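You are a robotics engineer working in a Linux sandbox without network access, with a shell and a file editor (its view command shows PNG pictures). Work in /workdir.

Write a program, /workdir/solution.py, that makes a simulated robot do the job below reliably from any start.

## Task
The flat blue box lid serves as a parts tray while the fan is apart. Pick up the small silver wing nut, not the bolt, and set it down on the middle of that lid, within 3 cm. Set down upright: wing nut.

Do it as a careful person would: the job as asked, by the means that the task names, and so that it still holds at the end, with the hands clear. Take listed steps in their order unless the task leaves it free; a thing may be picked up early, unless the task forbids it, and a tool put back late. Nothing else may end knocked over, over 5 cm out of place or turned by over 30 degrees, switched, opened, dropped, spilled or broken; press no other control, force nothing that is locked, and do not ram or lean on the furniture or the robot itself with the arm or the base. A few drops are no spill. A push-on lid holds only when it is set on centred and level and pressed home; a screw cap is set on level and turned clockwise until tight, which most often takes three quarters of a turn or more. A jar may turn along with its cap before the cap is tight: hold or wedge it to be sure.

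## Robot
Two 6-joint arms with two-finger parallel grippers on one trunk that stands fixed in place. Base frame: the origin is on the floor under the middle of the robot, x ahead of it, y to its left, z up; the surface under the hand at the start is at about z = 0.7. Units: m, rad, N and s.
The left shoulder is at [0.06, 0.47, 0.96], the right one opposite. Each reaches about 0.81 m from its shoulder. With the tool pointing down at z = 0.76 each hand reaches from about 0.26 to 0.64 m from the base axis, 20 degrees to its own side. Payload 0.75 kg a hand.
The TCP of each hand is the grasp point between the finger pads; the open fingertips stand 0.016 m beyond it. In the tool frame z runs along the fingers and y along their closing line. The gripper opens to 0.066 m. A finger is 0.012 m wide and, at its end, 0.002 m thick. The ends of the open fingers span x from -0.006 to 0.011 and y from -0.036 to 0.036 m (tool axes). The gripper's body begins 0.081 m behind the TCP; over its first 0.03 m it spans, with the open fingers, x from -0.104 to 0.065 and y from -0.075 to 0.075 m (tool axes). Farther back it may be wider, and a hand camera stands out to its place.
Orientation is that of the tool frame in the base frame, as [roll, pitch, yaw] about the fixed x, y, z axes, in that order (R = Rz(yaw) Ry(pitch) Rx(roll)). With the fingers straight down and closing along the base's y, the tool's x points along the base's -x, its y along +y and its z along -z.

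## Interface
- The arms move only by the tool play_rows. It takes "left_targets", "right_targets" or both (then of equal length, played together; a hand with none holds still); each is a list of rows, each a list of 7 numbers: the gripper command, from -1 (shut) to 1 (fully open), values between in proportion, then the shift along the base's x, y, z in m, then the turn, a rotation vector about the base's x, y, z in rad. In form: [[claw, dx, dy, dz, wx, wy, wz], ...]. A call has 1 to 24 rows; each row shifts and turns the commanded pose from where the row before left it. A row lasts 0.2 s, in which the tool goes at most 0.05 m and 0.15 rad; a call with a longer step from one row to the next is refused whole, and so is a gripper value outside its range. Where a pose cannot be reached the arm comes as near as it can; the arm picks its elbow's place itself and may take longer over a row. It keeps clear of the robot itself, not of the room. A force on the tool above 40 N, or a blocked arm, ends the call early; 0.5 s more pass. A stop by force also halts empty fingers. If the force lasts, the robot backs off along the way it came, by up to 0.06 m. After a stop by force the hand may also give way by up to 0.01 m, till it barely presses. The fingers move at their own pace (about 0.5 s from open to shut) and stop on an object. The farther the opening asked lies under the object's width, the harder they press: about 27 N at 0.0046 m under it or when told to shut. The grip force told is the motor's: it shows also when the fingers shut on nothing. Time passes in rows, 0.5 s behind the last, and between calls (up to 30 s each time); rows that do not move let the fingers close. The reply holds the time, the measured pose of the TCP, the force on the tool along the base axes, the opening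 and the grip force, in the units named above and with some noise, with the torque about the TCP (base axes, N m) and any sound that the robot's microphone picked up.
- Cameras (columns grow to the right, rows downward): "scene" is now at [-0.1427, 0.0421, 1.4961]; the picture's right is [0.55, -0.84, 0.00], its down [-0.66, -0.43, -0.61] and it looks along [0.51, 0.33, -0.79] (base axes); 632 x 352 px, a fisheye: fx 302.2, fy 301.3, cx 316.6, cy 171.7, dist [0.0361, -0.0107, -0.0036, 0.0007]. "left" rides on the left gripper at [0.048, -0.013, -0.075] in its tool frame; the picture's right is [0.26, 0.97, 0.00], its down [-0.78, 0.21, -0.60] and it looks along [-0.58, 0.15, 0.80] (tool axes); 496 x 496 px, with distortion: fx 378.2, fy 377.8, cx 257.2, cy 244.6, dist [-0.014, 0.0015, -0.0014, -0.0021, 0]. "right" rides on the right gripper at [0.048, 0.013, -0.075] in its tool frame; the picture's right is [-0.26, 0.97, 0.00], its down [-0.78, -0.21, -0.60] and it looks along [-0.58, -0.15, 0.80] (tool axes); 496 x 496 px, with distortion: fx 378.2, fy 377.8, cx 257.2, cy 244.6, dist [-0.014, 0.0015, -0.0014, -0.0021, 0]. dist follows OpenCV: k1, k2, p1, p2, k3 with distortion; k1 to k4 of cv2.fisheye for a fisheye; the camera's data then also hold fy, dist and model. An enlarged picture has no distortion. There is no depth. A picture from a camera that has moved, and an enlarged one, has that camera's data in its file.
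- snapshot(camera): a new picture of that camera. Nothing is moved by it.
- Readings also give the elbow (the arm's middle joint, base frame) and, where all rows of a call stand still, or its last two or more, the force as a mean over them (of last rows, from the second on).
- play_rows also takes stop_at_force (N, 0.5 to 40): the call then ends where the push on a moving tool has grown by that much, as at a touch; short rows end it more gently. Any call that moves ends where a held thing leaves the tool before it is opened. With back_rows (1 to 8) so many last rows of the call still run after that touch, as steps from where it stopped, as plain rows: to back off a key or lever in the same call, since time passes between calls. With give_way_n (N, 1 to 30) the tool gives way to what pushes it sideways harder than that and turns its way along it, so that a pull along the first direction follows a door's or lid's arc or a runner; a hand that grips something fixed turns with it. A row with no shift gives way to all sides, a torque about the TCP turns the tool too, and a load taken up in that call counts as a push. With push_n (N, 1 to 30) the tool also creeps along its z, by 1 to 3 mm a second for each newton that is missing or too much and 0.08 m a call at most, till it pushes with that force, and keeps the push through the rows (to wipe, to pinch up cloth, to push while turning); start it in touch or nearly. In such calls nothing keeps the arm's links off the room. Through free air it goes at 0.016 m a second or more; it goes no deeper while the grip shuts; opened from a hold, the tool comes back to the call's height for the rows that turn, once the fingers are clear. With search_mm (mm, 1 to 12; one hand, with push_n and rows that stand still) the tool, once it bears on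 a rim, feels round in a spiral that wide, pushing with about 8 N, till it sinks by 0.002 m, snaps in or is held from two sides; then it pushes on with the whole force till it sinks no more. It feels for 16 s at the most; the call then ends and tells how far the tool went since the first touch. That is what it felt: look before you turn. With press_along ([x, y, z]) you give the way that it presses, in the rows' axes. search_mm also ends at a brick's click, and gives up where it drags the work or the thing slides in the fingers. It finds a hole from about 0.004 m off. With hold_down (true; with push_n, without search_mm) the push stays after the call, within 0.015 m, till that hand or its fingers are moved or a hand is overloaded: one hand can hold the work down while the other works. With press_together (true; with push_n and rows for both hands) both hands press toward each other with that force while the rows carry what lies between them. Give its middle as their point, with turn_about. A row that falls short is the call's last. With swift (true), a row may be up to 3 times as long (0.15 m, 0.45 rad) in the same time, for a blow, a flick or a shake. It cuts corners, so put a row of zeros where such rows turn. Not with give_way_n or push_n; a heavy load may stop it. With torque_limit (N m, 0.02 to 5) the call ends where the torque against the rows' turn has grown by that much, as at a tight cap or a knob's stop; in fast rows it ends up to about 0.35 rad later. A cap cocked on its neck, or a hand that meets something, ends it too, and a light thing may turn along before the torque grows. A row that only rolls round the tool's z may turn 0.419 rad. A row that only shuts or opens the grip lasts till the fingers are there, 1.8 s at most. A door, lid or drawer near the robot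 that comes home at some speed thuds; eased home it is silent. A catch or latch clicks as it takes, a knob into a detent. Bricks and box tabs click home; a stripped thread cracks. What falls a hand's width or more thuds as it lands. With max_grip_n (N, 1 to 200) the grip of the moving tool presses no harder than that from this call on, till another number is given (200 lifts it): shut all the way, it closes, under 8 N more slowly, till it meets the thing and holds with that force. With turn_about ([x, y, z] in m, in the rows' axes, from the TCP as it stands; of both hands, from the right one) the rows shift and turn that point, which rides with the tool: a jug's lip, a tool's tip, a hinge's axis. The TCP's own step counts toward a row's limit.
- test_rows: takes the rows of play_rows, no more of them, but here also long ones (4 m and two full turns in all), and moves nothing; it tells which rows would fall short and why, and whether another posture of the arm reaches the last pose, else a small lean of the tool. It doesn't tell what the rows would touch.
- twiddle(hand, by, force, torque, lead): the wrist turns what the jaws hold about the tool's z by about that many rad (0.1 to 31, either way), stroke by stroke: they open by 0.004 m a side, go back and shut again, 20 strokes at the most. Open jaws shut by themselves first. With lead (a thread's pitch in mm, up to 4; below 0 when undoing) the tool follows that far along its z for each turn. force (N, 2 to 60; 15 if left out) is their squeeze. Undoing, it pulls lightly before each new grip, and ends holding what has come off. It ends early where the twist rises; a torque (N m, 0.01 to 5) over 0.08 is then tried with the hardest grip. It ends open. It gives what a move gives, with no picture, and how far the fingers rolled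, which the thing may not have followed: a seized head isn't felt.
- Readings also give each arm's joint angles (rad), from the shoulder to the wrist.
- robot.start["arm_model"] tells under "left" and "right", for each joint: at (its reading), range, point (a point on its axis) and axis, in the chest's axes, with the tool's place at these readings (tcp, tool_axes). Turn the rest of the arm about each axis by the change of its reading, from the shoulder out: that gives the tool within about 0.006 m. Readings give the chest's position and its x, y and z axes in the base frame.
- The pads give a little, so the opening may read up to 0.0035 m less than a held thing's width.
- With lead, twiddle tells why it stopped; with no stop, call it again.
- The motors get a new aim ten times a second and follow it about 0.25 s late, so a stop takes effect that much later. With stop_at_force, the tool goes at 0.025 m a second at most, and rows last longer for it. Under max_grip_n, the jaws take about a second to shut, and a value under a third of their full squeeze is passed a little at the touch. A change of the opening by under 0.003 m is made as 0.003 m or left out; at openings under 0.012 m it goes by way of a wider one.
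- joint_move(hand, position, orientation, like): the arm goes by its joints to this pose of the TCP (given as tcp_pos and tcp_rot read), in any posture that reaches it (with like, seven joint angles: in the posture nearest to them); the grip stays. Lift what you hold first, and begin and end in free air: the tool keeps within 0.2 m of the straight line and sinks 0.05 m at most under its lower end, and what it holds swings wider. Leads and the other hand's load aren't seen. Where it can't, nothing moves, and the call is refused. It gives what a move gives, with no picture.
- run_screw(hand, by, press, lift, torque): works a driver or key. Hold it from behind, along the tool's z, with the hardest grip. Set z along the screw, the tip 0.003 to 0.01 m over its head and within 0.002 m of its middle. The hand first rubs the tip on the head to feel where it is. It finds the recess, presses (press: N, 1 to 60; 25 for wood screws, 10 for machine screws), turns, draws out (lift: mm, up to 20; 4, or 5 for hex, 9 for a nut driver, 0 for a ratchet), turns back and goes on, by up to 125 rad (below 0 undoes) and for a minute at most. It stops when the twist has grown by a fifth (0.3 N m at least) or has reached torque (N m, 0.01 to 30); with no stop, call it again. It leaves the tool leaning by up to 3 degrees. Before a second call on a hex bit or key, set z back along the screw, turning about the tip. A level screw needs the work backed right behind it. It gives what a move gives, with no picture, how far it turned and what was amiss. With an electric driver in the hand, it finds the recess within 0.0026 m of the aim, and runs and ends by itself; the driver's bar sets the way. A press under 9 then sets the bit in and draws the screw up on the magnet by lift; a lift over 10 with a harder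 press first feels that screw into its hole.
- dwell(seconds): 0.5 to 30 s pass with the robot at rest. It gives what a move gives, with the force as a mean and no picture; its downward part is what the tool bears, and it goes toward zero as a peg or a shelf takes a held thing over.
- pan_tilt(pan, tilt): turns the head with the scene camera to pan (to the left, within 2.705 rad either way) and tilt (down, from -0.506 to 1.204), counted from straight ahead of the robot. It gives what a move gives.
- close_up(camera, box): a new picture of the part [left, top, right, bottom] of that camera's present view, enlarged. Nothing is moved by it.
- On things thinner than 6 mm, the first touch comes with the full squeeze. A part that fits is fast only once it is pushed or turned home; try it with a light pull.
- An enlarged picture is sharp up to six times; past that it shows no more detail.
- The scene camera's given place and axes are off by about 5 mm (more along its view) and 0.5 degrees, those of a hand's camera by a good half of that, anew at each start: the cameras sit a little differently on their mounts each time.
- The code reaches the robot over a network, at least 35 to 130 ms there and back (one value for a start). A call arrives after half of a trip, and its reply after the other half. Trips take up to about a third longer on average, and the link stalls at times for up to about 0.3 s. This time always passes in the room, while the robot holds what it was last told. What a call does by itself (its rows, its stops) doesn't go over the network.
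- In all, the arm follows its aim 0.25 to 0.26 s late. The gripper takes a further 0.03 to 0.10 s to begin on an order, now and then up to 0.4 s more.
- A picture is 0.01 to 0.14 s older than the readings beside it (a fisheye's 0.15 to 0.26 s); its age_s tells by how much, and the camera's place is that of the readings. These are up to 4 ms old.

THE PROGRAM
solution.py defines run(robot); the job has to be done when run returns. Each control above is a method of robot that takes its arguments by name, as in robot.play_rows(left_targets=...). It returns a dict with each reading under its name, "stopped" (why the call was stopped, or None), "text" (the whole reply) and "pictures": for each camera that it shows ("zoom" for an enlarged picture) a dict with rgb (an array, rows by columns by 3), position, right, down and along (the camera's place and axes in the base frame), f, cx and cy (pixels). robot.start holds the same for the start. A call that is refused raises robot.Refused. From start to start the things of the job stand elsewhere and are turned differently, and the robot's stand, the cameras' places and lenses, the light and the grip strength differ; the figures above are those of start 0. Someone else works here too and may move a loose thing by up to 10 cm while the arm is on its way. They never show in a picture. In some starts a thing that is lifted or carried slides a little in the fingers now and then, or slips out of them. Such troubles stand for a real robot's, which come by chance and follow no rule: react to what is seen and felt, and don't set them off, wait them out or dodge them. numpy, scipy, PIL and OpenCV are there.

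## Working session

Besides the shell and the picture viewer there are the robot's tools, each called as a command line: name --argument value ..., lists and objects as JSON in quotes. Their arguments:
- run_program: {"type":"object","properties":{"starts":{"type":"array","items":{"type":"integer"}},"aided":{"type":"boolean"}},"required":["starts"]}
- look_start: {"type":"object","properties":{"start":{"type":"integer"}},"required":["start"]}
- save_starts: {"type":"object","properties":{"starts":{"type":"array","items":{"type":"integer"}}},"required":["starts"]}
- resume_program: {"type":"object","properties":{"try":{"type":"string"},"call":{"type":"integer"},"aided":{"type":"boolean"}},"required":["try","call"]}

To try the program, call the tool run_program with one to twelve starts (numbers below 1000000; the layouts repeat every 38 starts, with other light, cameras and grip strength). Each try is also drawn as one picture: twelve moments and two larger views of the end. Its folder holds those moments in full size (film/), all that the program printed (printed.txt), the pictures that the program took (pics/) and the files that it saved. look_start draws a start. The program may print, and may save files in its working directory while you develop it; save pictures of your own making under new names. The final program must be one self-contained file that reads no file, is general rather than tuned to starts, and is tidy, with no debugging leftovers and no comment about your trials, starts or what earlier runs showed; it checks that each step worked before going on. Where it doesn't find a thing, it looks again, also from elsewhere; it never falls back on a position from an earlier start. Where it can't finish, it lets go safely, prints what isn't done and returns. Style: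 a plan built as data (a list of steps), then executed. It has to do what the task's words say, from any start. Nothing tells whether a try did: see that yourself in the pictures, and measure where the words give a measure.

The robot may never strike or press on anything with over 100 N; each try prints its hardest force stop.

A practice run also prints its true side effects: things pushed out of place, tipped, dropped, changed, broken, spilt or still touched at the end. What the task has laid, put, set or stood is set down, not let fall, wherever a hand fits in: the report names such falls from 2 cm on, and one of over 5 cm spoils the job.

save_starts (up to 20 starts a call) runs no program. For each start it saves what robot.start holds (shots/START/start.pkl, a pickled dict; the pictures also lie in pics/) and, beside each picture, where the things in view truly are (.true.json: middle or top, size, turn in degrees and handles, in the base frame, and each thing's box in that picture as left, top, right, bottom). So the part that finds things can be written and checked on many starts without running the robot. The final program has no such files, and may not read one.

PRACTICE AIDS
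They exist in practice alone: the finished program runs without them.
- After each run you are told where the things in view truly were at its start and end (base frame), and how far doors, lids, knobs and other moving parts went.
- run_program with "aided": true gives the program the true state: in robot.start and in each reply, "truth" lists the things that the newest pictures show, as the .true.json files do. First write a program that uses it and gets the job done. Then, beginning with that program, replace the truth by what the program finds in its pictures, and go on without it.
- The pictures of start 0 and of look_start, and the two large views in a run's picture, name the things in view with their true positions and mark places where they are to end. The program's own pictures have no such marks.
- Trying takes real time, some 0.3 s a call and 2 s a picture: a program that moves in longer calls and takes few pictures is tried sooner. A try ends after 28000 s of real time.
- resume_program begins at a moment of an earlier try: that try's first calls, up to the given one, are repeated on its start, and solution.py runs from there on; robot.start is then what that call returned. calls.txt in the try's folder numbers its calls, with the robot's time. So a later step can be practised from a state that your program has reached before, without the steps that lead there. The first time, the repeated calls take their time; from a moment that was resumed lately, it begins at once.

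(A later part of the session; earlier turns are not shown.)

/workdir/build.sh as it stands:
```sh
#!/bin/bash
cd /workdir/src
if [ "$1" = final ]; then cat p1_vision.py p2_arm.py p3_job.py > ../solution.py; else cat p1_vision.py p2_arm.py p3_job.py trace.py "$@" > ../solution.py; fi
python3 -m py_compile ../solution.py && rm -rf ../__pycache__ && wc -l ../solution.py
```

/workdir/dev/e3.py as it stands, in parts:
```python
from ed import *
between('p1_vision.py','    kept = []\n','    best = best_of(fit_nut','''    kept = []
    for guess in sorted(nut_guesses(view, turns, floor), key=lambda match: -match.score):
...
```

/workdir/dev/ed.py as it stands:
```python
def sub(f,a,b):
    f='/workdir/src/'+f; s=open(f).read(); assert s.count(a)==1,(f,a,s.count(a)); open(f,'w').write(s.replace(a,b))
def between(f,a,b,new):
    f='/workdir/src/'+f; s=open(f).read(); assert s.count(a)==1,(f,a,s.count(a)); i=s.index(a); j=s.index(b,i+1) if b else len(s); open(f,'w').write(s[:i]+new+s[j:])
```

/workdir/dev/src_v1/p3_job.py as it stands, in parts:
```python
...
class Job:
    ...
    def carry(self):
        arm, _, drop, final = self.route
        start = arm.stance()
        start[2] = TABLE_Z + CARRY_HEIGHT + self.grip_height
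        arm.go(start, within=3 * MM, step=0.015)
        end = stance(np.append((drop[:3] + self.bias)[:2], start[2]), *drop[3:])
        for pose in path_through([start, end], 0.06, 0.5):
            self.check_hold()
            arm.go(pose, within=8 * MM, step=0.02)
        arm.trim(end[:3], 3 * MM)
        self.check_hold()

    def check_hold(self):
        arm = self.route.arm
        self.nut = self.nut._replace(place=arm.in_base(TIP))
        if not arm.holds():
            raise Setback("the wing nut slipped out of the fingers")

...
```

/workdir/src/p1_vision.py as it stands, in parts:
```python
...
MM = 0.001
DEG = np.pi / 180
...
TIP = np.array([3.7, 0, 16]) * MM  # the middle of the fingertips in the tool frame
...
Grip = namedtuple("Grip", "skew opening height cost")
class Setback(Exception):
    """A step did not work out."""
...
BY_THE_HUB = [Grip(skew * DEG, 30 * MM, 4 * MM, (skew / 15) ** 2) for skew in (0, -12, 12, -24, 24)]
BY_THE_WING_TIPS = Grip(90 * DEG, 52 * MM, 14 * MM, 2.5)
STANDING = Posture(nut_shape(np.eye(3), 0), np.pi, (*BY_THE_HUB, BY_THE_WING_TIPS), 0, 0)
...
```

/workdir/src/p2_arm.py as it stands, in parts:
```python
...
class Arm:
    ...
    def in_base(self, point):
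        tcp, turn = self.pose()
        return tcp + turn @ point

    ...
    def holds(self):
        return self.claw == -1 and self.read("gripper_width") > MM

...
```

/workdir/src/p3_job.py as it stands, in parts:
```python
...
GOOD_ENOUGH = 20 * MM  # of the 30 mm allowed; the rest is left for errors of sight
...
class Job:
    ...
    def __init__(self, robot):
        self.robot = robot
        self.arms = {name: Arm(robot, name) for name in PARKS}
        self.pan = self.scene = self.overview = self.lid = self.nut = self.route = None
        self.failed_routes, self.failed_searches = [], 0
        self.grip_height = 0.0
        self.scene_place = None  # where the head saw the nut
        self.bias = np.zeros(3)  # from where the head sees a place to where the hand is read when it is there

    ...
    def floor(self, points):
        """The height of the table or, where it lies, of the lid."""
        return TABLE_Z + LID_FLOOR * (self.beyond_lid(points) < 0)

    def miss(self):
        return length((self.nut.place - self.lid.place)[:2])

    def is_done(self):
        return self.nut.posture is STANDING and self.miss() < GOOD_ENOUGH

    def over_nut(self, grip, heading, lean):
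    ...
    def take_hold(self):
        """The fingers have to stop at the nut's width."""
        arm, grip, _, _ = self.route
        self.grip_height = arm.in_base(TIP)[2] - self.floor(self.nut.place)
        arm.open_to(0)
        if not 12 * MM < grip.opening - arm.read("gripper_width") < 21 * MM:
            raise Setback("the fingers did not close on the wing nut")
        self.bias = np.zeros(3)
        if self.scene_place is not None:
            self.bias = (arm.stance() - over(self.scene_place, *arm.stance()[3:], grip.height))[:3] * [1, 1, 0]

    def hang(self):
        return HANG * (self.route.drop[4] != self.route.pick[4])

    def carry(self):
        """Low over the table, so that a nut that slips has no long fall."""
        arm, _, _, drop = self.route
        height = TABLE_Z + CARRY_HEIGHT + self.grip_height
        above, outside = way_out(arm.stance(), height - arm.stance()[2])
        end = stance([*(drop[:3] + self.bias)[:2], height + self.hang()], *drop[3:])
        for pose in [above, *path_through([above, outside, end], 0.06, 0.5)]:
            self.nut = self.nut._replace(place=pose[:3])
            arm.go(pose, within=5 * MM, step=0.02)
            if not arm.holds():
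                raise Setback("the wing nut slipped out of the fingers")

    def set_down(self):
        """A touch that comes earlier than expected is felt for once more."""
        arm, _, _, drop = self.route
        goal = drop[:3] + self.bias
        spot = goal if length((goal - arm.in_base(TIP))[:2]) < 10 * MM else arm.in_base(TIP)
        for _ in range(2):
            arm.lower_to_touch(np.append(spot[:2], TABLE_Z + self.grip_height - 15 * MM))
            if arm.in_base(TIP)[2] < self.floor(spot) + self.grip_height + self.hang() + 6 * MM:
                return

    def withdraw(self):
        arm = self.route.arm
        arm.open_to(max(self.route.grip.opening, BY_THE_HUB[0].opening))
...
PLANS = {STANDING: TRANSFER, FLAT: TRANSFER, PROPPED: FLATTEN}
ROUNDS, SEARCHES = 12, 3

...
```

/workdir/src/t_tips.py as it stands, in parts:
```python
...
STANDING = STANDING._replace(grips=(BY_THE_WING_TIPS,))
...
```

```bash
cd /workdir/dev; python3 an.py 032 | cut -c1-220; grep -h "^   route" ../runs/032*/trace.txt | cut -c1-90
```

```text
start123 r1 w 34.2 miss 1 lid 3  F13 tilt4 sc0.71 grip it moved [6. 3. 0.] | RELEASE moved [ 1. -1. -3.]
start124 r1 w 34.4 miss 13 lid 3  F16 tilt9 sc0.59 RELEASE moved [ 0.  1. -3.]
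start125 r3 w 34.0,34.4 miss 7 lid 12  F15 tilt4 sc0.52 hover over t@14:'is not where it was') | RELEASE moved [ 0. -6.  0.] | grip it moved [ 0. -6.  0.]
start126 r1 w 34.1 miss 10 lid 2  F11 tilt7 sc0.66 
start127 r3 w 34.3,33.9 miss 13 lid 3  F16 tilt38 sc0.64 come nearer@17:'is not where it was') | RELEASE moved [-16.   0.   0.] | RELEASE moved [ -5.   5. -14.]
   route left s90 (0.357 -0.120 h-64 l30) -> (0.499 0.217 h-75 l30) 
   route left s90 (0.270 -0.075 h87 l-15) -> (0.375 0.172 h75 l-15) 
   route right s90 (0.347 -0.152 h180 l0) -> (0.300 0.010 h180 l0) 
   route right s90 (0.296 -0.150 h-0 l0) -> (0.300 0.010 h0 l0) 
   route left s90 (0.299 0.005 h-175 l0) -> (0.399 0.109 h-180 l0) 
   route left s90 (0.359 -0.116 h-73 l30) -> (0.371 0.141 h-105 l30) 
   route right s90 (0.457 -0.102 h57 l10) -> (0.300 0.041 h60 l10) 
   route right s90 (0.382 -0.099 h52 l10) -> (0.300 0.041 h60 l10) 
   route left s90 (0.302 0.036 h-120 l0) -> (0.436 0.137 h-120 l0) 
   route right s90 (0.315 -0.174 h47 l-10) -> (0.360 0.011 h-90 l-10) 
   route left s90 (0.375 0.002 h86 l-10) -> (0.460 0.119 h90 l-10) 
   route right s90 (0.351 -0.180 h-74 l0) -> (0.300 0.010 h-75 l0) 
   route left s90 (0.302 0.009 h-71 l0) -> (0.401 0.098 h-75 l0) 
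   route right s90 (0.330 -0.166 h-67 l-5) -> (0.330 0.010 h-75 l-5) 
   route right s90 (0.299 -0.235 h-68 l-5) -> (0.330 0.010 h-75 l-5) 
   route left s90 (0.335 0.010 h-73 l0) -> (0.361 0.152 h-75 l0) Traceback (most recent call last):
  File "/workdir/dev/an.py", line 24, in <module>
    print(f.split('/')[3][4:],'r%d'%routes,'w',','.join(widths),'miss %.0f'%np.linalg.norm((nut-lid)[:2]),'lid %.0f'%np.linalg.norm(lid-lid0),'bolt %.0f'%np.linalg.norm(bolt-bolt0) if bolt is not None and np.linalg.norm(bolt-bolt0)>0.5 else '','F%.0f tilt%.0f sc%.2f'%(fmax,tiltmax,minsc),' | '.join(notes))
                                                                                            ~~~^~~~
TypeError: unsupported operand type(s) for -: 'NoneType' and 'float'
```

```bash
cd /workdir; awk '/== grip it/{n++} n==2' runs/032_start127/trace.txt | grep -v "test\|^PRINT" | cut -c1-110 | head -62; echo; awk '/== grip it/{n++} n==1' runs/032_start123/trace.txt | grep -v "test\|^PRINT" | cut -c1-110 | grep -B22 -A4 "== let go"
```

```text
== grip it #110
      #111 l n1 tip [305.4  39.6  20.5] w 33.9 F [-3.   3.2  5.5] t 134.8  
                     true wing nut [0.304, 0.037, 0.729] -31.0 0
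                     true box lid [0.44, 0.137, 0.712] 9.0 0
== carry it #111
      #112 l n3 tip [305.2  40.   39.6] w 33.9 F [  5.4 -12.   -8.3] t 136.0  
                     true wing nut [0.304, 0.038, 0.748] -31.0 0
      #113 l n4 tip [348.9  73.   40.8] w 33.1 F [ 10.6 -17.   -6.3] t 137.3  
                     true wing nut [0.347, 0.071, 0.752] -30.0 5
      #114 l n5 tip [396.6 107.8  44. ] w 33.1 F [-12.7  12.9   3.6] t 138.9  
                     true wing nut [0.395, 0.106, 0.755] -29.0 5
      #115 l n4 tip [436.3 142.   38.7] w 33.1 F [-14.3  12.9   3.4] t 140.3  
                     true wing nut [0.435, 0.14, 0.75] -28.0 5
== set it down #115
      #116 l n2 tip [438.3 141.2  38. ] w 33.1 F [-14.2  11.4   3.4] t 141.3  
                     true wing nut [0.437, 0.14, 0.749] -28.0 5
      #117 l n2 tip [437.4 142.8  35.1] w 33.1 F [ 4.2 -3.8  4.2] t 142.2  
                     true wing nut [0.436, 0.141, 0.746] -28.0 5
      #118 l n2 tip [439.6 140.6  35. ] w 33.1 F [-12.5  11.    4.5] t 143.2  
                     true wing nut [0.438, 0.139, 0.746] -28.0 5
      #119 l n2 tip [438.6 141.4  32.9] w 33.1 F [ 3.7 -3.2  4.7] t 144.2  
                     true wing nut [0.437, 0.14, 0.744] -28.0 5
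      #120 l n2 tip [437.6 143.3  29.2] w 33.1 F [-7.5  5.8  4. ] t 145.2  
                     true wing nut [0.436, 0.141, 0.74] -28.0 6
      #121 l n2 tip [438.9 142.5  27. ] w 33.1 F [ 5.  -4.9  4. ] t 146.1  
                     true wing nut [0.437, 0.141, 0.738] -28.0 5
      #122 l n2 tip [440.3 140.8  26.5] w 33.1 F [-5.4  5.3  4.9] t 147.3  
                     true wing nut [0.438, 0.139, 0.738] -28.0 5
      #123 l n2 tip [437.4 142.7  23.6] w 33.1 F [ 15.2 -12.9  -8.9] t 148.3  
                     true wing nut [0.436, 0.141, 0.735] -28.0 5
      #124 l n2 tip [439.2 140.5  22.2] w 32.0 F [-11.8  11.8   5.2] t 149.3  
                     true wing nut [0.436, 0.139, 0.739] -29.0 21
      #125 l n2 tip [439.2 140.5  20.6] w 25.7 F [-10.    6.9   4.9] t 150.2  
                     true wing nut [0.434, 0.14, 0.744] -27.0 38
      #126 l n2 tip [439.3 140.5  20.1] w 25.7 F [-9.6  7.1  7.3] t 151.2  
      #127 l n2 tip [439.5 140.3  20.1] w 25.7 F [-11.5   8.3   7.2] t 152.2  
      #128 l n2 tip [439.6 140.3  20.1] w 25.7 F [-6.   5.5 10.3] t 153.2  
      #129 l n1 tip [440.1 140.   20.1] w 25.7 F [-13.5  11.8   4.6] t 154.0  
                     true wing nut [0.435, 0.139, 0.744] -27.0 38
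== let go and withdraw #129
      #130 l n1 tip [440.4 140.   20.3] w 51.5 F [ 1.4 -1.  -1. ] t 155.4  
                     true wing nut [0.43, 0.144, 0.73] -31.0 17
                     true box lid [0.439, 0.138, 0.712] 9.0 0
      #131 l n8 tip [440.8 139.2  77.1] w 51.5 F [-1.1  0.8 -8.4] t 157.6  
                     true wing nut [0.427, 0.144, 0.729] -30.0 0
== clear the view #131
      #133 l n22 tip [360.1 421.5 266.4] w 51.5 F [14.3 -3.   0.4] t 162.6  
== find the lid #133
   #134 lid 0.55 [434.2 138.1  -0. ] [0.439, 0.138, 0.712]
== find the wing nut #134
   #135 nut 0.54 [424.7 143.5  16.9] P0 yaw 152 tilt 1.5 px/mm 1.8 cpu 6.8 ([0.427, 0.144, 0.729], -30.0, 0)
   #136 nut 0.55 [424.7 143.3  16.6] P0 yaw 152 tilt 1.6 px/mm 1.8 cpu 6.0 ([0.427, 0.144, 0.729], -30.0, 0)
== take the hands clear #136
      #138 l n2 tip [360.9 421.2 256. ] w 51.5 F [-11.9   2.3  -5.1] t 176.8  

                     true wing nut [0.489, 0.214, 0.744] 18.0 4
      #59 l n2 tip [491.9 207.9  34. ] w 33.5 F [-5.1  1.5  5.3] t 65.9  
                     true wing nut [0.489, 0.214, 0.742] 17.0 4
      #60 l n2 tip [491.7 210.4  30.2] w 33.5 F [-13.    4.3   5.2] t 66.8  
                     true wing nut [0.489, 0.216, 0.739] 18.0 4
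      #61 l n2 tip [490.1 208.5  28.6] w 33.5 F [-12.9   5.9   6.4] t 67.8  
                     true wing nut [0.487, 0.214, 0.737] 18.0 4
      #62 l n2 tip [492.8 208.5  27.5] w 33.5 F [-9.9  3.1  5.9] t 68.8  
                     true wing nut [0.49, 0.214, 0.736] 18.0 4
      #63 l n2 tip [492.1 209.5  26.3] w 33.5 F [ 3.5 -1.8  3.6] t 69.7  
                     true wing nut [0.489, 0.215, 0.735] 18.0 4
      #64 l n2 tip [492.6 209.9  23.3] w 33.5 F [-15.1   6.1   5.3] t 70.7  
                     true wing nut [0.49, 0.216, 0.732] 18.0 4
      #65 l n2 tip [492.7 208.9  23.1] w 33.5 F [-10.4   5.5   6.9] t 71.6  
                     true wing nut [0.489, 0.215, 0.732] 17.0 4
      #66 l n2 tip [493.  207.8  23.1] w 33.5 F [ 5.8 -2.1  6.6] t 72.6  
                     true wing nut [0.49, 0.214, 0.732] 18.0 4
      #67 l n2 tip [492.3 208.5  22.6] w 33.5 F [-5.4  2.1  8.2] t 73.5  
                     true wing nut [0.489, 0.214, 0.732] 18.0 4
      #68 l n2 tip [492.3 208.5  22.7] w 33.5 F [-13.5   4.5   9.6] t 74.5  
      #69 l n1 tip [492.6 207.8  22.9] w 33.5 F [-6.4  3.1  6.5] t 75.3  
                     true wing nut [0.49, 0.214, 0.732] 17.0 4
== let go and withdraw #69
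      #70 l n1 tip [492.4 206.9  23.5] w 52.4 F [-16.5   5.6   7.7] t 76.2  
                     true wing nut [0.491, 0.213, 0.729] 18.0 0
                     true box lid [0.492, 0.213, 0.712] -6.0 0
      #71 l n6 tip [493.7 205.6  83.3] w 52.6 F [13.9 -4.7 -8.9] t 78.0  
```

```bash
cd /workdir/dev; cat > /tmp/e.py <<'E'
from ed import *
sub('p1_vision.py','BY_THE_WING_TIPS = Grip(90 * DEG, 52 * MM, 14 * MM, 2.5)','BY_THE_WING_TIPS = Grip(90 * DEG, 52 * MM, 14 * MM, 6)  # less steady: for where the hub cannot be reached')
E
PYTHONPATH=. python3 /tmp/e.py; sed -i "s/np.linalg.norm((nut-lid)\[:2\])/(np.linalg.norm((nut-lid)[:2]) if nut is not None else -1)/" an.py; cat ../src/t_tip.py
```

```text
# ---- development test: tip the nut over during the carry
import random as _rd
_D = dict(left=4, count=None)
_carry, _go = Job.carry, Arm.go
def _carry2(self):
    _D['count'] = _rd.randint(2, 5) if _D['left'] and self.nut.posture is STANDING else None
    try: _carry(self)
    finally: _D['count'] = None
def _go2(self, *a, **k):
    _go(self, *a, **k)
    if _D['count'] is not None:
        _D['count'] -= 1
        if _D['count'] == 0:
            _D['left'] -= 1
            here = self.stance()
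            for d in _rd.sample((30, -30, 20, -20), 4):
                p = here + [0, 0, 0.008, 0, d * DEG]
                if -38 * DEG < p[4] < 62 * DEG and self.can_follow([p]): _go(self, p, within=5 * MM); break
            self.open_to(22 * MM); self.open_to(0)
            t = _T['truth']['wing nut']; print('DROPPED', d, t['centre'], t['tilt'])
            if t['tilt'] > 40: _D['left'] = 0
Arm.go = _go2
TRANSFER[:] = [s._replace(action=_carry2) if s.action is _carry else s for s in TRANSFER]
```

```bash
cd /workdir; ./build.sh t_tip.py
```

```text
1125 ../solution.py
```

run_program --starts '[133,134,135,136,137,138]' --aided true

```text
start 133: the program ran to its end; ended at 91 s after 69 calls; force stops 0; side effects: wing nut was let fall 2 cm into its place; picture: runs/033_start133/film.png
truly, at the start (base frame, m): wing nut middle [0.403, -0.214, 0.71], turned -76.0 degrees; box lid middle [0.338, 0.045, 0.712], turned -88.0 degrees; bolt middle [0.45, -0.22, 0.709], turned -90.0 degrees; paint brush middle [0.56, -0.33, 0.708], turned 5.0 degrees; sponge middle [0.68, -0.165, 0.716]; washing up bowl middle [0.79, 0.09, 0.775], turned -90.0 degrees
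truly, at the end (base frame, m): wing nut middle [0.336, 0.062, 0.729], turned -88.0 degrees; box lid middle [0.338, 0.045, 0.712], turned -88.0 degrees; bolt middle [0.45, -0.22, 0.709], turned -90.0 degrees; paint brush middle [0.56, -0.33, 0.708], turned 5.0 degrees; fourth rim clip of the small front guard middle [0.647, -0.523, 0.779], turned to 70.0 degrees (shut 0.0, open 70.0)
truly, parts that move: fourth rim clip of the small front guard turns from 0 (shut) to 70 (open) degrees: 70 at the start, 70 to 70 on the way, 70 at the end
Could not come nearer: the wing nut is not where it was.
DROPPED -20 [0.336, 0.062, 0.729] 0
Could not carry it: the wing nut slipped out of the fingers.
Done: the wing nut stands 16 mm from the middle of the lid.

start 134: the program ran to its end; ended at 786 s after 389 calls; force stops 0; side effects: none; picture: runs/033_start134/film.png
truly, at the start (base frame, m): box lid middle [0.319, 0.067, 0.712], turned 3.0 degrees; bolt middle [0.4, -0.17, 0.709], turned -90.0 degrees; paint brush middle [0.51, -0.28, 0.708], turned 5.0 degrees; sponge middle [0.63, -0.115, 0.716]; fourth rim clip of the small front guard middle [0.597, -0.473, 0.779], turned to 70.0 degrees (shut 0.0, open 70.0)
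truly, at the end (base frame, m): wing nut middle [0.318, 0.066, 0.729], turned -172.0 degrees; box lid middle [0.32, 0.08, 0.712], turned 2.0 degrees; fourth rim clip of the small front guard middle [0.597, -0.473, 0.779], turned to 70.0 degrees (shut 0.0, open 70.0); paint brush middle [0.51, -0.28, 0.708], turned 5.0 degrees; bolt middle [0.4, -0.17, 0.709], turned -90.0 degrees
truly, parts that move: fourth rim clip of the small front guard turns from 0 (shut) to 70 (open) degrees: 70 at the start, 70 to 70 on the way, 70 at the end
DROPPED 30 [0.316, -0.1, 0.705] 114
Could not carry it: the wing nut slipped out of the fingers.
Could not come nearer: the wing nut is not where it was.
Could not come down to the wings: the hand rests on something.
Could not come down to the wings: the hand rests on something.
Could not put the fingers round the wing nut: a finger rests on something.
Could not put the fingers round the wing nut: a finger rests on something.
Could not put the fingers round the wing nut: a finger rests on something.
Could not put the fingers round the wing nut: a finger rests on something.
Done: the wing nut stands 15 mm from the middle of the lid.

start 135: the program ran to its end; ended at 316 s after 247 calls; force stops 0; side effects: none; picture: runs/033_start135/film.png
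truly, at the start (base frame, m): wing nut middle [0.368, -0.06, 0.71], turned 166.0 degrees; box lid middle [0.333, 0.203, 0.712], turned -92.0 degrees; bolt middle [0.45, -0.12, 0.709], turned -90.0 degrees; washing up bowl middle [0.79, 0.19, 0.775], turned -90.0 degrees; paint brush middle [0.56, -0.23, 0.708], turned 5.0 degrees; sponge middle [0.68, -0.065, 0.716]
truly, at the end (base frame, m): wing nut middle [0.317, 0.199, 0.729], turned 105.0 degrees; box lid middle [0.327, 0.195, 0.712], turned -91.0 degrees; fourth rim clip of the small front guard middle [0.647, -0.423, 0.779], turned to 70.0 degrees (shut 0.0, open 70.0); paint brush middle [0.56, -0.23, 0.708], turned 5.0 degrees; bolt middle [0.45, -0.12, 0.709], turned -90.0 degrees; black sling bag middle [0.531, -0.696, 0.722]
truly, parts that move: fourth rim clip of the small front guard turns from 0 (shut) to 70 (open) degrees: 70 at the start, 70 to 70 on the way, 70 at the end
DROPPED 20 [0.366, 0.187, 0.725] 114
Could not carry it: the wing nut slipped out of the fingers.
Could not grip it: the fingers did not close on the wing nut.
Could not set it down: the left arm was stopped: stopped in row 1 (left hand): the held thing left the tool; the commanded pose is now the measured one.
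Done: the wing nut stands 13 mm from the middle of the lid.

start 136: the program ran to its end; ended at 233 s after 190 calls; force stops 0; side effects: none; picture: runs/033_start136/film.png
truly, at the start (base frame, m): wing nut middle [0.438, -0.151, 0.71], turned -89.0 degrees; box lid middle [0.376, 0.152, 0.712], turned -71.0 degrees; bolt middle [0.5, -0.17, 0.709], turned -90.0 degrees; paint brush middle [0.61, -0.28, 0.708], turned 5.0 degrees; sponge middle [0.73, -0.115, 0.716]; washing up bowl middle [0.84, 0.14, 0.775], turned -90.0 degrees
truly, at the end (base frame, m): wing nut middle [0.376, 0.15, 0.729], turned -97.0 degrees; box lid middle [0.378, 0.151, 0.712], turned -71.0 degrees; bolt middle [0.5, -0.17, 0.709], turned -90.0 degrees; paint brush middle [0.61, -0.28, 0.708], turned 5.0 degrees; fourth rim clip of the small front guard middle [0.697, -0.473, 0.779], turned to 70.0 degrees (shut 0.0, open 70.0)
truly, parts that move: fourth rim clip of the small front guard turns from 0 (shut) to 70 (open) degrees: 70 at the start, 70 to 70 on the way, 70 at the end
DROPPED -30 [0.404, -0.089, 0.705] 114
Could not carry it: the wing nut slipped out of the fingers.
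Done: the wing nut stands 2 mm from the middle of the lid.

start 137: the program ran to its end; ended at 336 s after 215 calls; force stops 0; side effects: none; picture: runs/033_start137/film.png
truly, at the start (base frame, m): box lid middle [0.397, 0.131, 0.712], turned -18.0 degrees; bolt middle [0.5, -0.12, 0.709], turned -90.0 degrees; paint brush middle [0.61, -0.23, 0.708], turned 5.0 degrees; sponge middle [0.73, -0.065, 0.716]
truly, at the end (base frame, m): wing nut middle [0.398, 0.122, 0.729], turned -62.0 degrees; box lid middle [0.397, 0.13, 0.712], turned -18.0 degrees; fourth rim clip of the small front guard middle [0.697, -0.423, 0.779], turned to 70.0 degrees (shut 0.0, open 70.0); paint brush middle [0.61, -0.23, 0.708], turned 5.0 degrees; bolt middle [0.5, -0.12, 0.709], turned -90.0 degrees
truly, parts that move: fourth rim clip of the small front guard turns from 0 (shut) to 70 (open) degrees: 70 at the start, 70 to 70 on the way, 70 at the end
DROPPED -30 [0.42, 0.102, 0.725] 114
Could not carry it: the wing nut slipped out of the fingers.
Done: the wing nut stands 9 mm from the middle of the lid.

start 138: the program ran to its end; ended at 496 s after 414 calls; force stops 0; side effects: none; picture: runs/033_start138/film.png
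truly, at the start (base frame, m): box lid middle [0.368, 0.147, 0.712], turned -87.0 degrees; bolt middle [0.45, -0.17, 0.709], turned -90.0 degrees; paint brush middle [0.56, -0.28, 0.708], turned 5.0 degrees; sponge middle [0.68, -0.115, 0.716]; washing up bowl middle [0.79, 0.14, 0.775], turned -90.0 degrees
truly, at the end (base frame, m): wing nut middle [0.372, 0.137, 0.729], turned -150.0 degrees; box lid middle [0.369, 0.138, 0.712], turned -87.0 degrees; paint brush middle [0.56, -0.28, 0.708], turned 5.0 degrees; bolt middle [0.45, -0.17, 0.709], turned -90.0 degrees; fourth rim clip of the small front guard middle [0.647, -0.473, 0.779], turned to 70.0 degrees (shut 0.0, open 70.0)
truly, parts that move: fourth rim clip of the small front guard turns from 0 (shut) to 70 (open) degrees: 70 at the start, 70 to 70 on the way, 70 at the end
Could not hover over the wing nut: the wing nut is not where it was.
DROPPED 20 [0.299, 0.006, 0.729] 0
Could not carry it: the wing nut slipped out of the fingers.
DROPPED 20 [0.288, -0.014, 0.725] 114
Could not carry it: the wing nut slipped out of the fingers.
Could not press the fallen wing nut flat: the left arm was stopped: out of reach.
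Could not hover over the wing nut: the wing nut is not where it was.
Could not hover over the wing nut: the right arm was stopped: out of reach.
Could not hover over the wing nut: the right arm was stopped: out of reach.
Done: the wing nut stands 2 mm from the middle of the lid.
```

```bash
cd /workdir/dev; cat > /tmp/e.py <<'E'
from ed import *
sub('p3_job.py','''        return self.nut.posture is STANDING and self.miss() < GOOD_ENOUGH
''','''        """A nut that merely fell into its place does not count."""
        return self.was_set_down and self.nut.posture is STANDING and self.miss() < GOOD_ENOUGH
''')
sub('p3_job.py','''        self.grip_height = 0.0
''','''        self.grip_height, self.was_set_down = 0.0, False
''')
sub('p3_job.py','''        self.grip_height = arm.in_base(TIP)[2] - self.floor(self.nut.place)
''','''        self.grip_height, self.was_set_down = arm.in_base(TIP)[2] - self.floor(self.nut.place), False
''')
sub('p3_job.py','''            if arm.in_base(TIP)[2] < self.floor(spot) + self.grip_height + self.hang() + 6 * MM:
                return
''','''            if arm.in_base(TIP)[2] < self.floor(spot) + self.grip_height + self.hang() + 6 * MM:
                break
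        self.check_hold()
        self.was_set_down = True
''')
sub('p3_job.py','''            if not arm.holds():
                raise Setback("the wing nut slipped out of the fingers")
''','''            self.check_hold()
''')
sub('p3_job.py','''    def hang(self):''','''    def check_hold(self):
        if not self.route.arm.holds():
            raise Setback("the wing nut slipped out of the fingers")

    def hang(self):''')
sub('p3_job.py','ROUNDS, SEARCHES = 12, 3','ROUNDS, SEARCHES = 16, 3')
E
PYTHONPATH=. python3 /tmp/e.py; cd ..; ./build.sh; awk 'length>120{print FILENAME": "FNR": "length}' src/p*.py
```

```text
1107 ../solution.py
```

run_program --starts '[139,140,141,142,143,144,145,146,147,148,166,170]' --aided true

```text
start 139: the program ran to its end; ended at 185 s after 149 calls; force stops 0; side effects: none; picture: runs/034_start139/film.png
truly, at the start (base frame, m): wing nut middle [0.268, -0.159, 0.71], turned 99.0 degrees; box lid middle [0.433, 0.089, 0.712], turned 96.0 degrees; bolt middle [0.5, -0.17, 0.709], turned -90.0 degrees; paint brush middle [0.61, -0.28, 0.708], turned 5.0 degrees; sponge middle [0.73, -0.115, 0.716]
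truly, at the end (base frame, m): wing nut middle [0.434, 0.087, 0.729], turned 98.0 degrees; box lid middle [0.432, 0.088, 0.712], turned 96.0 degrees; bolt middle [0.5, -0.17, 0.709], turned -90.0 degrees; paint brush middle [0.61, -0.28, 0.708], turned 5.0 degrees; fourth rim clip of the small front guard middle [0.697, -0.473, 0.779], turned to 70.0 degrees (shut 0.0, open 70.0)
truly, parts that move: fourth rim clip of the small front guard turns from 0 (shut) to 70 (open) degrees: 70 at the start, 70 to 70 on the way, 70 at the end
Could not come nearer: the wing nut is not where it was.
Done: the wing nut stands 4 mm from the middle of the lid.

start 140: the program ran to its end; ended at 137 s after 109 calls; force stops 0; side effects: none; picture: runs/034_start140/film.png
truly, at the start (base frame, m): box lid middle [0.463, 0.052, 0.712], turned -7.0 degrees; bolt middle [0.55, -0.17, 0.709], turned -90.0 degrees; paint brush middle [0.66, -0.28, 0.708], turned 5.0 degrees; sponge middle [0.78, -0.115, 0.716]; fourth rim clip of the small front guard middle [0.747, -0.473, 0.779], turned to 70.0 degrees (shut 0.0, open 70.0)
truly, at the end (base frame, m): wing nut middle [0.467, 0.049, 0.729], turned 105.0 degrees; box lid middle [0.467, 0.046, 0.712], turned -6.0 degrees; bolt middle [0.55, -0.17, 0.709], turned -90.0 degrees; paint brush middle [0.66, -0.28, 0.708], turned 5.0 degrees; fourth rim clip of the small front guard middle [0.747, -0.473, 0.779], turned to 70.0 degrees (shut 0.0, open 70.0)
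truly, parts that move: fourth rim clip of the small front guard turns from 0 (shut) to 70 (open) degrees: 70 at the start, 70 to 70 on the way, 70 at the end
Done: the wing nut stands 2 mm from the middle of the lid.

start 141: the program ran to its end; ended at 160 s after 129 calls; force stops 0; side effects: none; picture: runs/034_start141/film.png
truly, at the start (base frame, m): wing nut middle [0.425, -0.044, 0.71], turned 5.0 degrees; box lid middle [0.366, 0.205, 0.712], turned -3.0 degrees; bolt middle [0.5, -0.12, 0.709], turned -90.0 degrees; paint brush middle [0.61, -0.23, 0.708], turned 5.0 degrees; sponge middle [0.73, -0.065, 0.716]
truly, at the end (base frame, m): wing nut middle [0.372, 0.211, 0.729], turned 13.0 degrees; box lid middle [0.365, 0.21, 0.712], turned -4.0 degrees; fourth rim clip of the small front guard middle [0.697, -0.423, 0.779], turned to 70.0 degrees (shut 0.0, open 70.0); paint brush middle [0.61, -0.23, 0.708], turned 5.0 degrees; bolt middle [0.5, -0.12, 0.709], turned -90.0 degrees
truly, parts that move: fourth rim clip of the small front guard turns from 0 (shut) to 70 (open) degrees: 70 at the start, 70 to 70 on the way, 70 at the end
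Done: the wing nut stands 6 mm from the middle of the lid.

start 142: the program ran to its end; ended at 116 s after 81 calls; force stops 0; side effects: none; picture: runs/034_start142/film.png
truly, at the start (base frame, m): wing nut middle [0.312, -0.074, 0.71], turned 9.0 degrees; box lid middle [0.324, 0.235, 0.712], turned -176.0 degrees; bolt middle [0.45, -0.12, 0.709], turned -90.0 degrees; paint brush middle [0.56, -0.23, 0.708], turned 5.0 degrees; washing up bowl middle [0.79, 0.19, 0.775], turned -90.0 degrees; sponge middle [0.68, -0.065, 0.716]
truly, at the end (base frame, m): wing nut middle [0.329, 0.242, 0.729], turned 42.0 degrees; box lid middle [0.324, 0.235, 0.712], turned -176.0 degrees; fourth rim clip of the small front guard middle [0.647, -0.423, 0.779], turned to 70.0 degrees (shut 0.0, open 70.0); paint brush middle [0.56, -0.23, 0.708], turned 5.0 degrees; bolt middle [0.45, -0.12, 0.709], turned -90.0 degrees; black sling bag middle [0.531, -0.696, 0.722]
truly, parts that move: fourth rim clip of the small front guard turns from 0 (shut) to 70 (open) degrees: 70 at the start, 70 to 70 on the way, 70 at the end
Could not hover over the wing nut: the wing nut is not where it was.
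Done: the wing nut stands 6 mm from the middle of the lid.

start 143: the program ran to its end; ended at 79 s after 67 calls; force stops 0; side effects: none; picture: runs/034_start143/film.png
truly, at the start (base frame, m): box lid middle [0.333, 0.088, 0.712], turned -116.0 degrees; bolt middle [0.4, -0.22, 0.709], turned -90.0 degrees; paint brush middle [0.51, -0.33, 0.708], turned 5.0 degrees; sponge middle [0.63, -0.165, 0.716]; washing up bowl middle [0.74, 0.09, 0.775], turned -90.0 degrees; third rim clip of the small front guard middle [0.815, -0.443, 0.779], turned to 70.0 degrees (shut 0.0, open 70.0)
truly, at the end (base frame, m): wing nut middle [0.335, 0.083, 0.729], turned -91.0 degrees; box lid middle [0.332, 0.088, 0.712], turned -116.0 degrees; paint brush middle [0.51, -0.33, 0.708], turned 5.0 degrees; bolt middle [0.4, -0.22, 0.709], turned -90.0 degrees; sponge middle [0.63, -0.165, 0.716]
truly, parts that move: third rim clip of the small front guard turns from 0 (shut) to 70 (open) degrees: 70 at the start, 70 to 70 on the way, 70 at the end; fourth rim clip of the small front guard turns from 0 (shut) to 70 (open) degrees: 70 at the start, 70 to 70 on the way, 70 at the end
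Done: the wing nut stands 6 mm from the middle of the lid.

start 144: the program ran to its end; ended at 112 s after 105 calls; force stops 0; side effects: none; picture: runs/034_start144/film.png
truly, at the start (base frame, m): box lid middle [0.454, 0.122, 0.712], turned -87.0 degrees; bolt middle [0.45, -0.17, 0.709], turned -90.0 degrees; paint brush middle [0.56, -0.28, 0.708], turned 5.0 degrees; washing up bowl middle [0.79, 0.14, 0.775], turned -90.0 degrees; sponge middle [0.68, -0.115, 0.716]
truly, at the end (base frame, m): wing nut middle [0.45, 0.119, 0.729], turned -45.0 degrees; box lid middle [0.454, 0.122, 0.712], turned -87.0 degrees; paint brush middle [0.56, -0.28, 0.708], turned 5.0 degrees; bolt middle [0.45, -0.17, 0.709], turned -90.0 degrees; fourth rim clip of the small front guard middle [0.647, -0.473, 0.779], turned to 70.0 degrees (shut 0.0, open 70.0)
truly, parts that move: fourth rim clip of the small front guard turns from 0 (shut) to 70 (open) degrees: 70 at the start, 70 to 70 on the way, 70 at the end
Could not come nearer: the wing nut is not where it was.
Done: the wing nut stands 4 mm from the middle of the lid.

start 145: the program ran to its end; ended at 139 s after 113 calls; force stops 0; side effects: none; picture: runs/034_start145/film.png
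truly, at the start (base frame, m): box lid middle [0.346, 0.118, 0.712], turned 127.0 degrees; bolt middle [0.45, -0.17, 0.709], turned -90.0 degrees; paint brush middle [0.56, -0.28, 0.708], turned 5.0 degrees; sponge middle [0.68, -0.115, 0.716]; washing up bowl middle [0.79, 0.14, 0.775], turned -90.0 degrees
truly, at the end (base frame, m): wing nut middle [0.349, 0.112, 0.729], turned 165.0 degrees; box lid middle [0.345, 0.109, 0.712], turned 127.0 degrees; paint brush middle [0.56, -0.28, 0.708], turned 5.0 degrees; bolt middle [0.45, -0.17, 0.709], turned -90.0 degrees; fourth rim clip of the small front guard middle [0.647, -0.473, 0.779], turned to 70.0 degrees (shut 0.0, open 70.0)
truly, parts that move: fourth rim clip of the small front guard turns from 0 (shut) to 70 (open) degrees: 70 at the start, 70 to 70 on the way, 70 at the end
Done: the wing nut stands 4 mm from the middle of the lid.

start 146: the program ran to its end; ended at 141 s after 114 calls; force stops 0; side effects: none; picture: runs/034_start146/film.png
truly, at the start (base frame, m): box lid middle [0.364, 0.134, 0.712], turned -10.0 degrees; bolt middle [0.45, -0.17, 0.709], turned -90.0 degrees; paint brush middle [0.56, -0.28, 0.708], turned 5.0 degrees; sponge middle [0.68, -0.115, 0.716]; washing up bowl middle [0.79, 0.14, 0.775], turned -90.0 degrees
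truly, at the end (base frame, m): wing nut middle [0.369, 0.133, 0.729], turned 77.0 degrees; box lid middle [0.365, 0.133, 0.712], turned -10.0 degrees; paint brush middle [0.56, -0.28, 0.708], turned 5.0 degrees; fourth rim clip of the small front guard middle [0.647, -0.473, 0.779], turned to 70.0 degrees (shut 0.0, open 70.0); bolt middle [0.45, -0.17, 0.709], turned -90.0 degrees
truly, parts that move: fourth rim clip of the small front guard turns from 0 (shut) to 70 (open) degrees: 70 at the start, 70 to 70 on the way, 70 at the end
Done: the wing nut stands 2 mm from the middle of the lid.

start 147: the program ran to its end; ended at 156 s after 124 calls; force stops 0; side effects: none; picture: runs/034_start147/film.png
truly, at the start (base frame, m): box lid middle [0.54, 0.002, 0.712], turned -127.0 degrees; bolt middle [0.339, -0.226, 0.709], turned -135.0 degrees; paint brush middle [0.339, -0.382, 0.708], turned -40.0 degrees; sponge middle [0.541, -0.35, 0.716]; fourth rim clip of the small front guard middle [0.265, -0.58, 0.779], turned to 70.0 degrees (shut 0.0, open 70.0)
truly, at the end (base frame, m): wing nut middle [0.528, 0.007, 0.729], turned 136.0 degrees; box lid middle [0.541, -0.002, 0.712], turned -127.0 degrees; paint brush middle [0.339, -0.382, 0.708], turned -40.0 degrees; bolt middle [0.339, -0.226, 0.709], turned -135.0 degrees; sponge middle [0.541, -0.35, 0.716]; small smoke-grey fan impeller middle [0.338, -0.757, 0.738], turned -135.0 degrees
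truly, parts that move: fourth rim clip of the small front guard turns from 0 (shut) to 70 (open) degrees: 70 at the start, 70 to 70 on the way, 70 at the end
Could not hover over the wing nut: the wing nut is not where it was.
Done: the wing nut stands 15 mm from the middle of the lid.

start 148: the program ran to its end; ended at 145 s after 110 calls; force stops 0; side effects: none; picture: runs/034_start148/film.png
truly, at the start (base frame, m): box lid middle [0.371, 0.152, 0.712], turned 4.0 degrees; bolt middle [0.45, -0.22, 0.709], turned -90.0 degrees; paint brush middle [0.56, -0.33, 0.708], turned 5.0 degrees; sponge middle [0.68, -0.165, 0.716]
truly, at the end (base frame, m): wing nut middle [0.372, 0.151, 0.729], turned 74.0 degrees; box lid middle [0.37, 0.152, 0.712], turned 4.0 degrees; bolt middle [0.45, -0.22, 0.709], turned -90.0 degrees; paint brush middle [0.56, -0.33, 0.708], turned 5.0 degrees; fourth rim clip of the small front guard middle [0.647, -0.523, 0.779], turned to 70.0 degrees (shut 0.0, open 70.0)
truly, parts that move: fourth rim clip of the small front guard turns from 0 (shut) to 70 (open) degrees: 70 at the start, 70 to 70 on the way, 70 at the end
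Done: the wing nut stands 3 mm from the middle of the lid.

start 166: the program ran to its end; ended at 73 s after 59 calls; force stops 0; side effects: none; picture: runs/034_start166/film.png
truly, at the start (base frame, m): box lid middle [0.34, 0.038, 0.712], turned -162.0 degrees; bolt middle [0.45, -0.22, 0.709], turned -90.0 degrees; paint brush middle [0.56, -0.33, 0.708], turned 5.0 degrees; fourth rim clip of the small front guard middle [0.647, -0.523, 0.779], turned to 70.0 degrees (shut 0.0, open 70.0)
truly, at the end (base frame, m): wing nut middle [0.342, 0.038, 0.729], turned 89.0 degrees; box lid middle [0.34, 0.038, 0.712], turned -162.0 degrees; bolt middle [0.45, -0.22, 0.709], turned -90.0 degrees; paint brush middle [0.56, -0.33, 0.708], turned 5.0 degrees; fourth rim clip of the small front guard middle [0.647, -0.523, 0.779], turned to 70.0 degrees (shut 0.0, open 70.0)
truly, parts that move: fourth rim clip of the small front guard turns from 0 (shut) to 70 (open) degrees: 70 at the start, 70 to 70 on the way, 70 at the end
Done: the wing nut stands 1 mm from the middle of the lid.

start 170: the program ran to its end; ended at 296 s after 238 calls; force stops 0; side effects: none; picture: runs/034_start170/film.png
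truly, at the start (base frame, m): box lid middle [0.38, 0.225, 0.712], turned -172.0 degrees; bolt middle [0.45, -0.12, 0.709], turned -90.0 degrees; paint brush middle [0.56, -0.23, 0.708], turned 5.0 degrees; sponge middle [0.68, -0.065, 0.716]
truly, at the end (base frame, m): wing nut middle [0.385, 0.226, 0.729], turned 136.0 degrees; box lid middle [0.38, 0.225, 0.712], turned -172.0 degrees; fourth rim clip of the small front guard middle [0.647, -0.423, 0.779], turned to 70.0 degrees (shut 0.0, open 70.0); paint brush middle [0.56, -0.23, 0.708], turned 5.0 degrees; bolt middle [0.45, -0.12, 0.709], turned -90.0 degrees; black sling bag middle [0.531, -0.696, 0.722]
truly, parts that move: fourth rim clip of the small front guard turns from 0 (shut) to 70 (open) degrees: 70 at the start, 70 to 70 on the way, 70 at the end; fifth rim clip of the small front guard turns from 0 (shut) to 70 (open) degrees: 70 at the start, 70 to 70 on the way, 70 at the end
Could not come nearer: the wing nut is not where it was.
Could not put the fingers round the wing nut: the right arm was stopped: out of reach.
Done: the wing nut stands 3 mm from the middle of the lid.
```

```bash
cd /workdir/dev; python3 an.py 034 | cut -c1-220; grep -h "^   route.* s90" ../runs/034*/trace.txt | cut -c1-90; grep -l UNEXPECTED ../runs/03[3-4]*/printed.txt; grep "^   route\|!!" ../runs/034_start170/trace.txt | cut -c1-100; grep -B12 "out of reach, " ../runs/034_start170/trace.txt | cut -c1-240
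```

```text
start139 r3 w 11.8,11.8 miss 2 lid 1  F20 tilt5 sc0.49 come nearer@16:'is not where it was') | grip it moved [4. 1. 0.]
start140 r2 w 11.7,11.7 miss 3 lid 7  F28 tilt2 sc0.56 
start141 r2 w 11.6,11.6 miss 7 lid 5  F13 tilt3 sc0.50 
start142 r2 w 11.7 miss 9 lid 0  F17 tilt2 sc0.40 hover over t@15:'is not where it was')
start143 r1 w 11.8 miss 6 lid 1  F23 tilt5 sc0.50 
start144 r2 w 11.7 miss 5 lid 0  F12 tilt3 sc0.56 come nearer@27:'is not where it was')
start145 r2 w 11.7,11.7 miss 5 lid 9  F24 tilt2 sc0.55 
start146 r2 w 11.5,11.5 miss 4 lid 1  F14 tilt1 sc0.58 
start147 r2 w 11.7 miss 16 lid 4  F12 tilt1 sc0.61 hover over t@40:'is not where it was') | RELEASE moved [31. 40.  0.]
start148 r2 w 11.8,11.8 miss 2 lid 1  F14 tilt2 sc0.57 
start166 r1 w 11.6 miss 2 lid 0  F15 tilt1 sc0.51 
start170 r4 w 11.7,11.8 miss 5 lid 0  F19 tilt1 sc0.42 come nearer@58:'is not where it was') | put the fing@97:'right arm was stopped: out of reach')
   route right s0 (0.248 -0.057 h-9 l-5) -> (0.300 0.010 h-60 l-5) 
!! Setback('the wing nut is not where it was')
   route right s0 (0.225 -0.158 h177 l10) -> (0.300 0.010 h135 l10) 
!! Setback('the right arm was stopped: out of reach')
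   route right s0 (0.227 -0.159 h-2 l-15) -> (0.299 0.011 h-45 l-15) 
   route left s0 (0.306 0.017 h-49 l0) -> (0.388 0.228 h-45 l0) 
   #95 nut 0.57 [ 225.3 -152.3    0.3] P0 yaw 178 tilt 1.0 px/mm 6.1 cpu 0.2 ([0.224, -0.148, 0.71], 172.0, 0)
== come down to the wings #95
      #96 r n4 tip [ 225.7 -151.3   14.8] w 30.0 F [-4.1 -7.6  6.2] t 106.8  
   #97 nut 0.56 [ 224.6 -151.3   -0.5] P0 yaw 178 tilt 1.0 px/mm 5.8 cpu 0.3 ([0.224, -0.148, 0.71], 172.0, 0)
== put the fingers round the wing nut #97
      #98 r n2 tip [ 224.6 -150.7   12.2] w 30.0 F [ -4.9 -10.2   6.7] t 108.2  
      #99 r n2 tip [ 224.8 -148.1   10.4] w 30.0 F [ -6.4 -12.4   4.7] t 109.1  
      #100 r n2 tip [ 225.9 -147.8    9.1] w 30.0 F [2.4 4.8 5.3] t 110.0  
      #101 r n2 tip [ 226.  -148.4    8.8] w 30.0 F [2.8 1.9 4.5] t 111.0  
      #102 r n2 tip [ 224.6 -148.9    7.6] w 30.0 F [ -6.9 -10.9   6.9] t 111.9  
      #103 r n2 tip [ 224.6 -148.8    7.4] w 30.0 F [ -5.2 -10.5   4.6] t 112.9  
      #104 r n2 tip [ 224.7 -148.6    7.4] w 30.0 F [-5.6 -9.1  5.5] t 113.8  
      #105 r n2 tip [ 224.8 -148.5    7.4] w 30.0 F [ 0.4 -0.1  3.8] t 114.5  ["right hand out of reach, approached as far as the arm can: row 1 (row 1: the arm would meet the robot's body; short by 0.005 m and 0.017 rad)"]
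```

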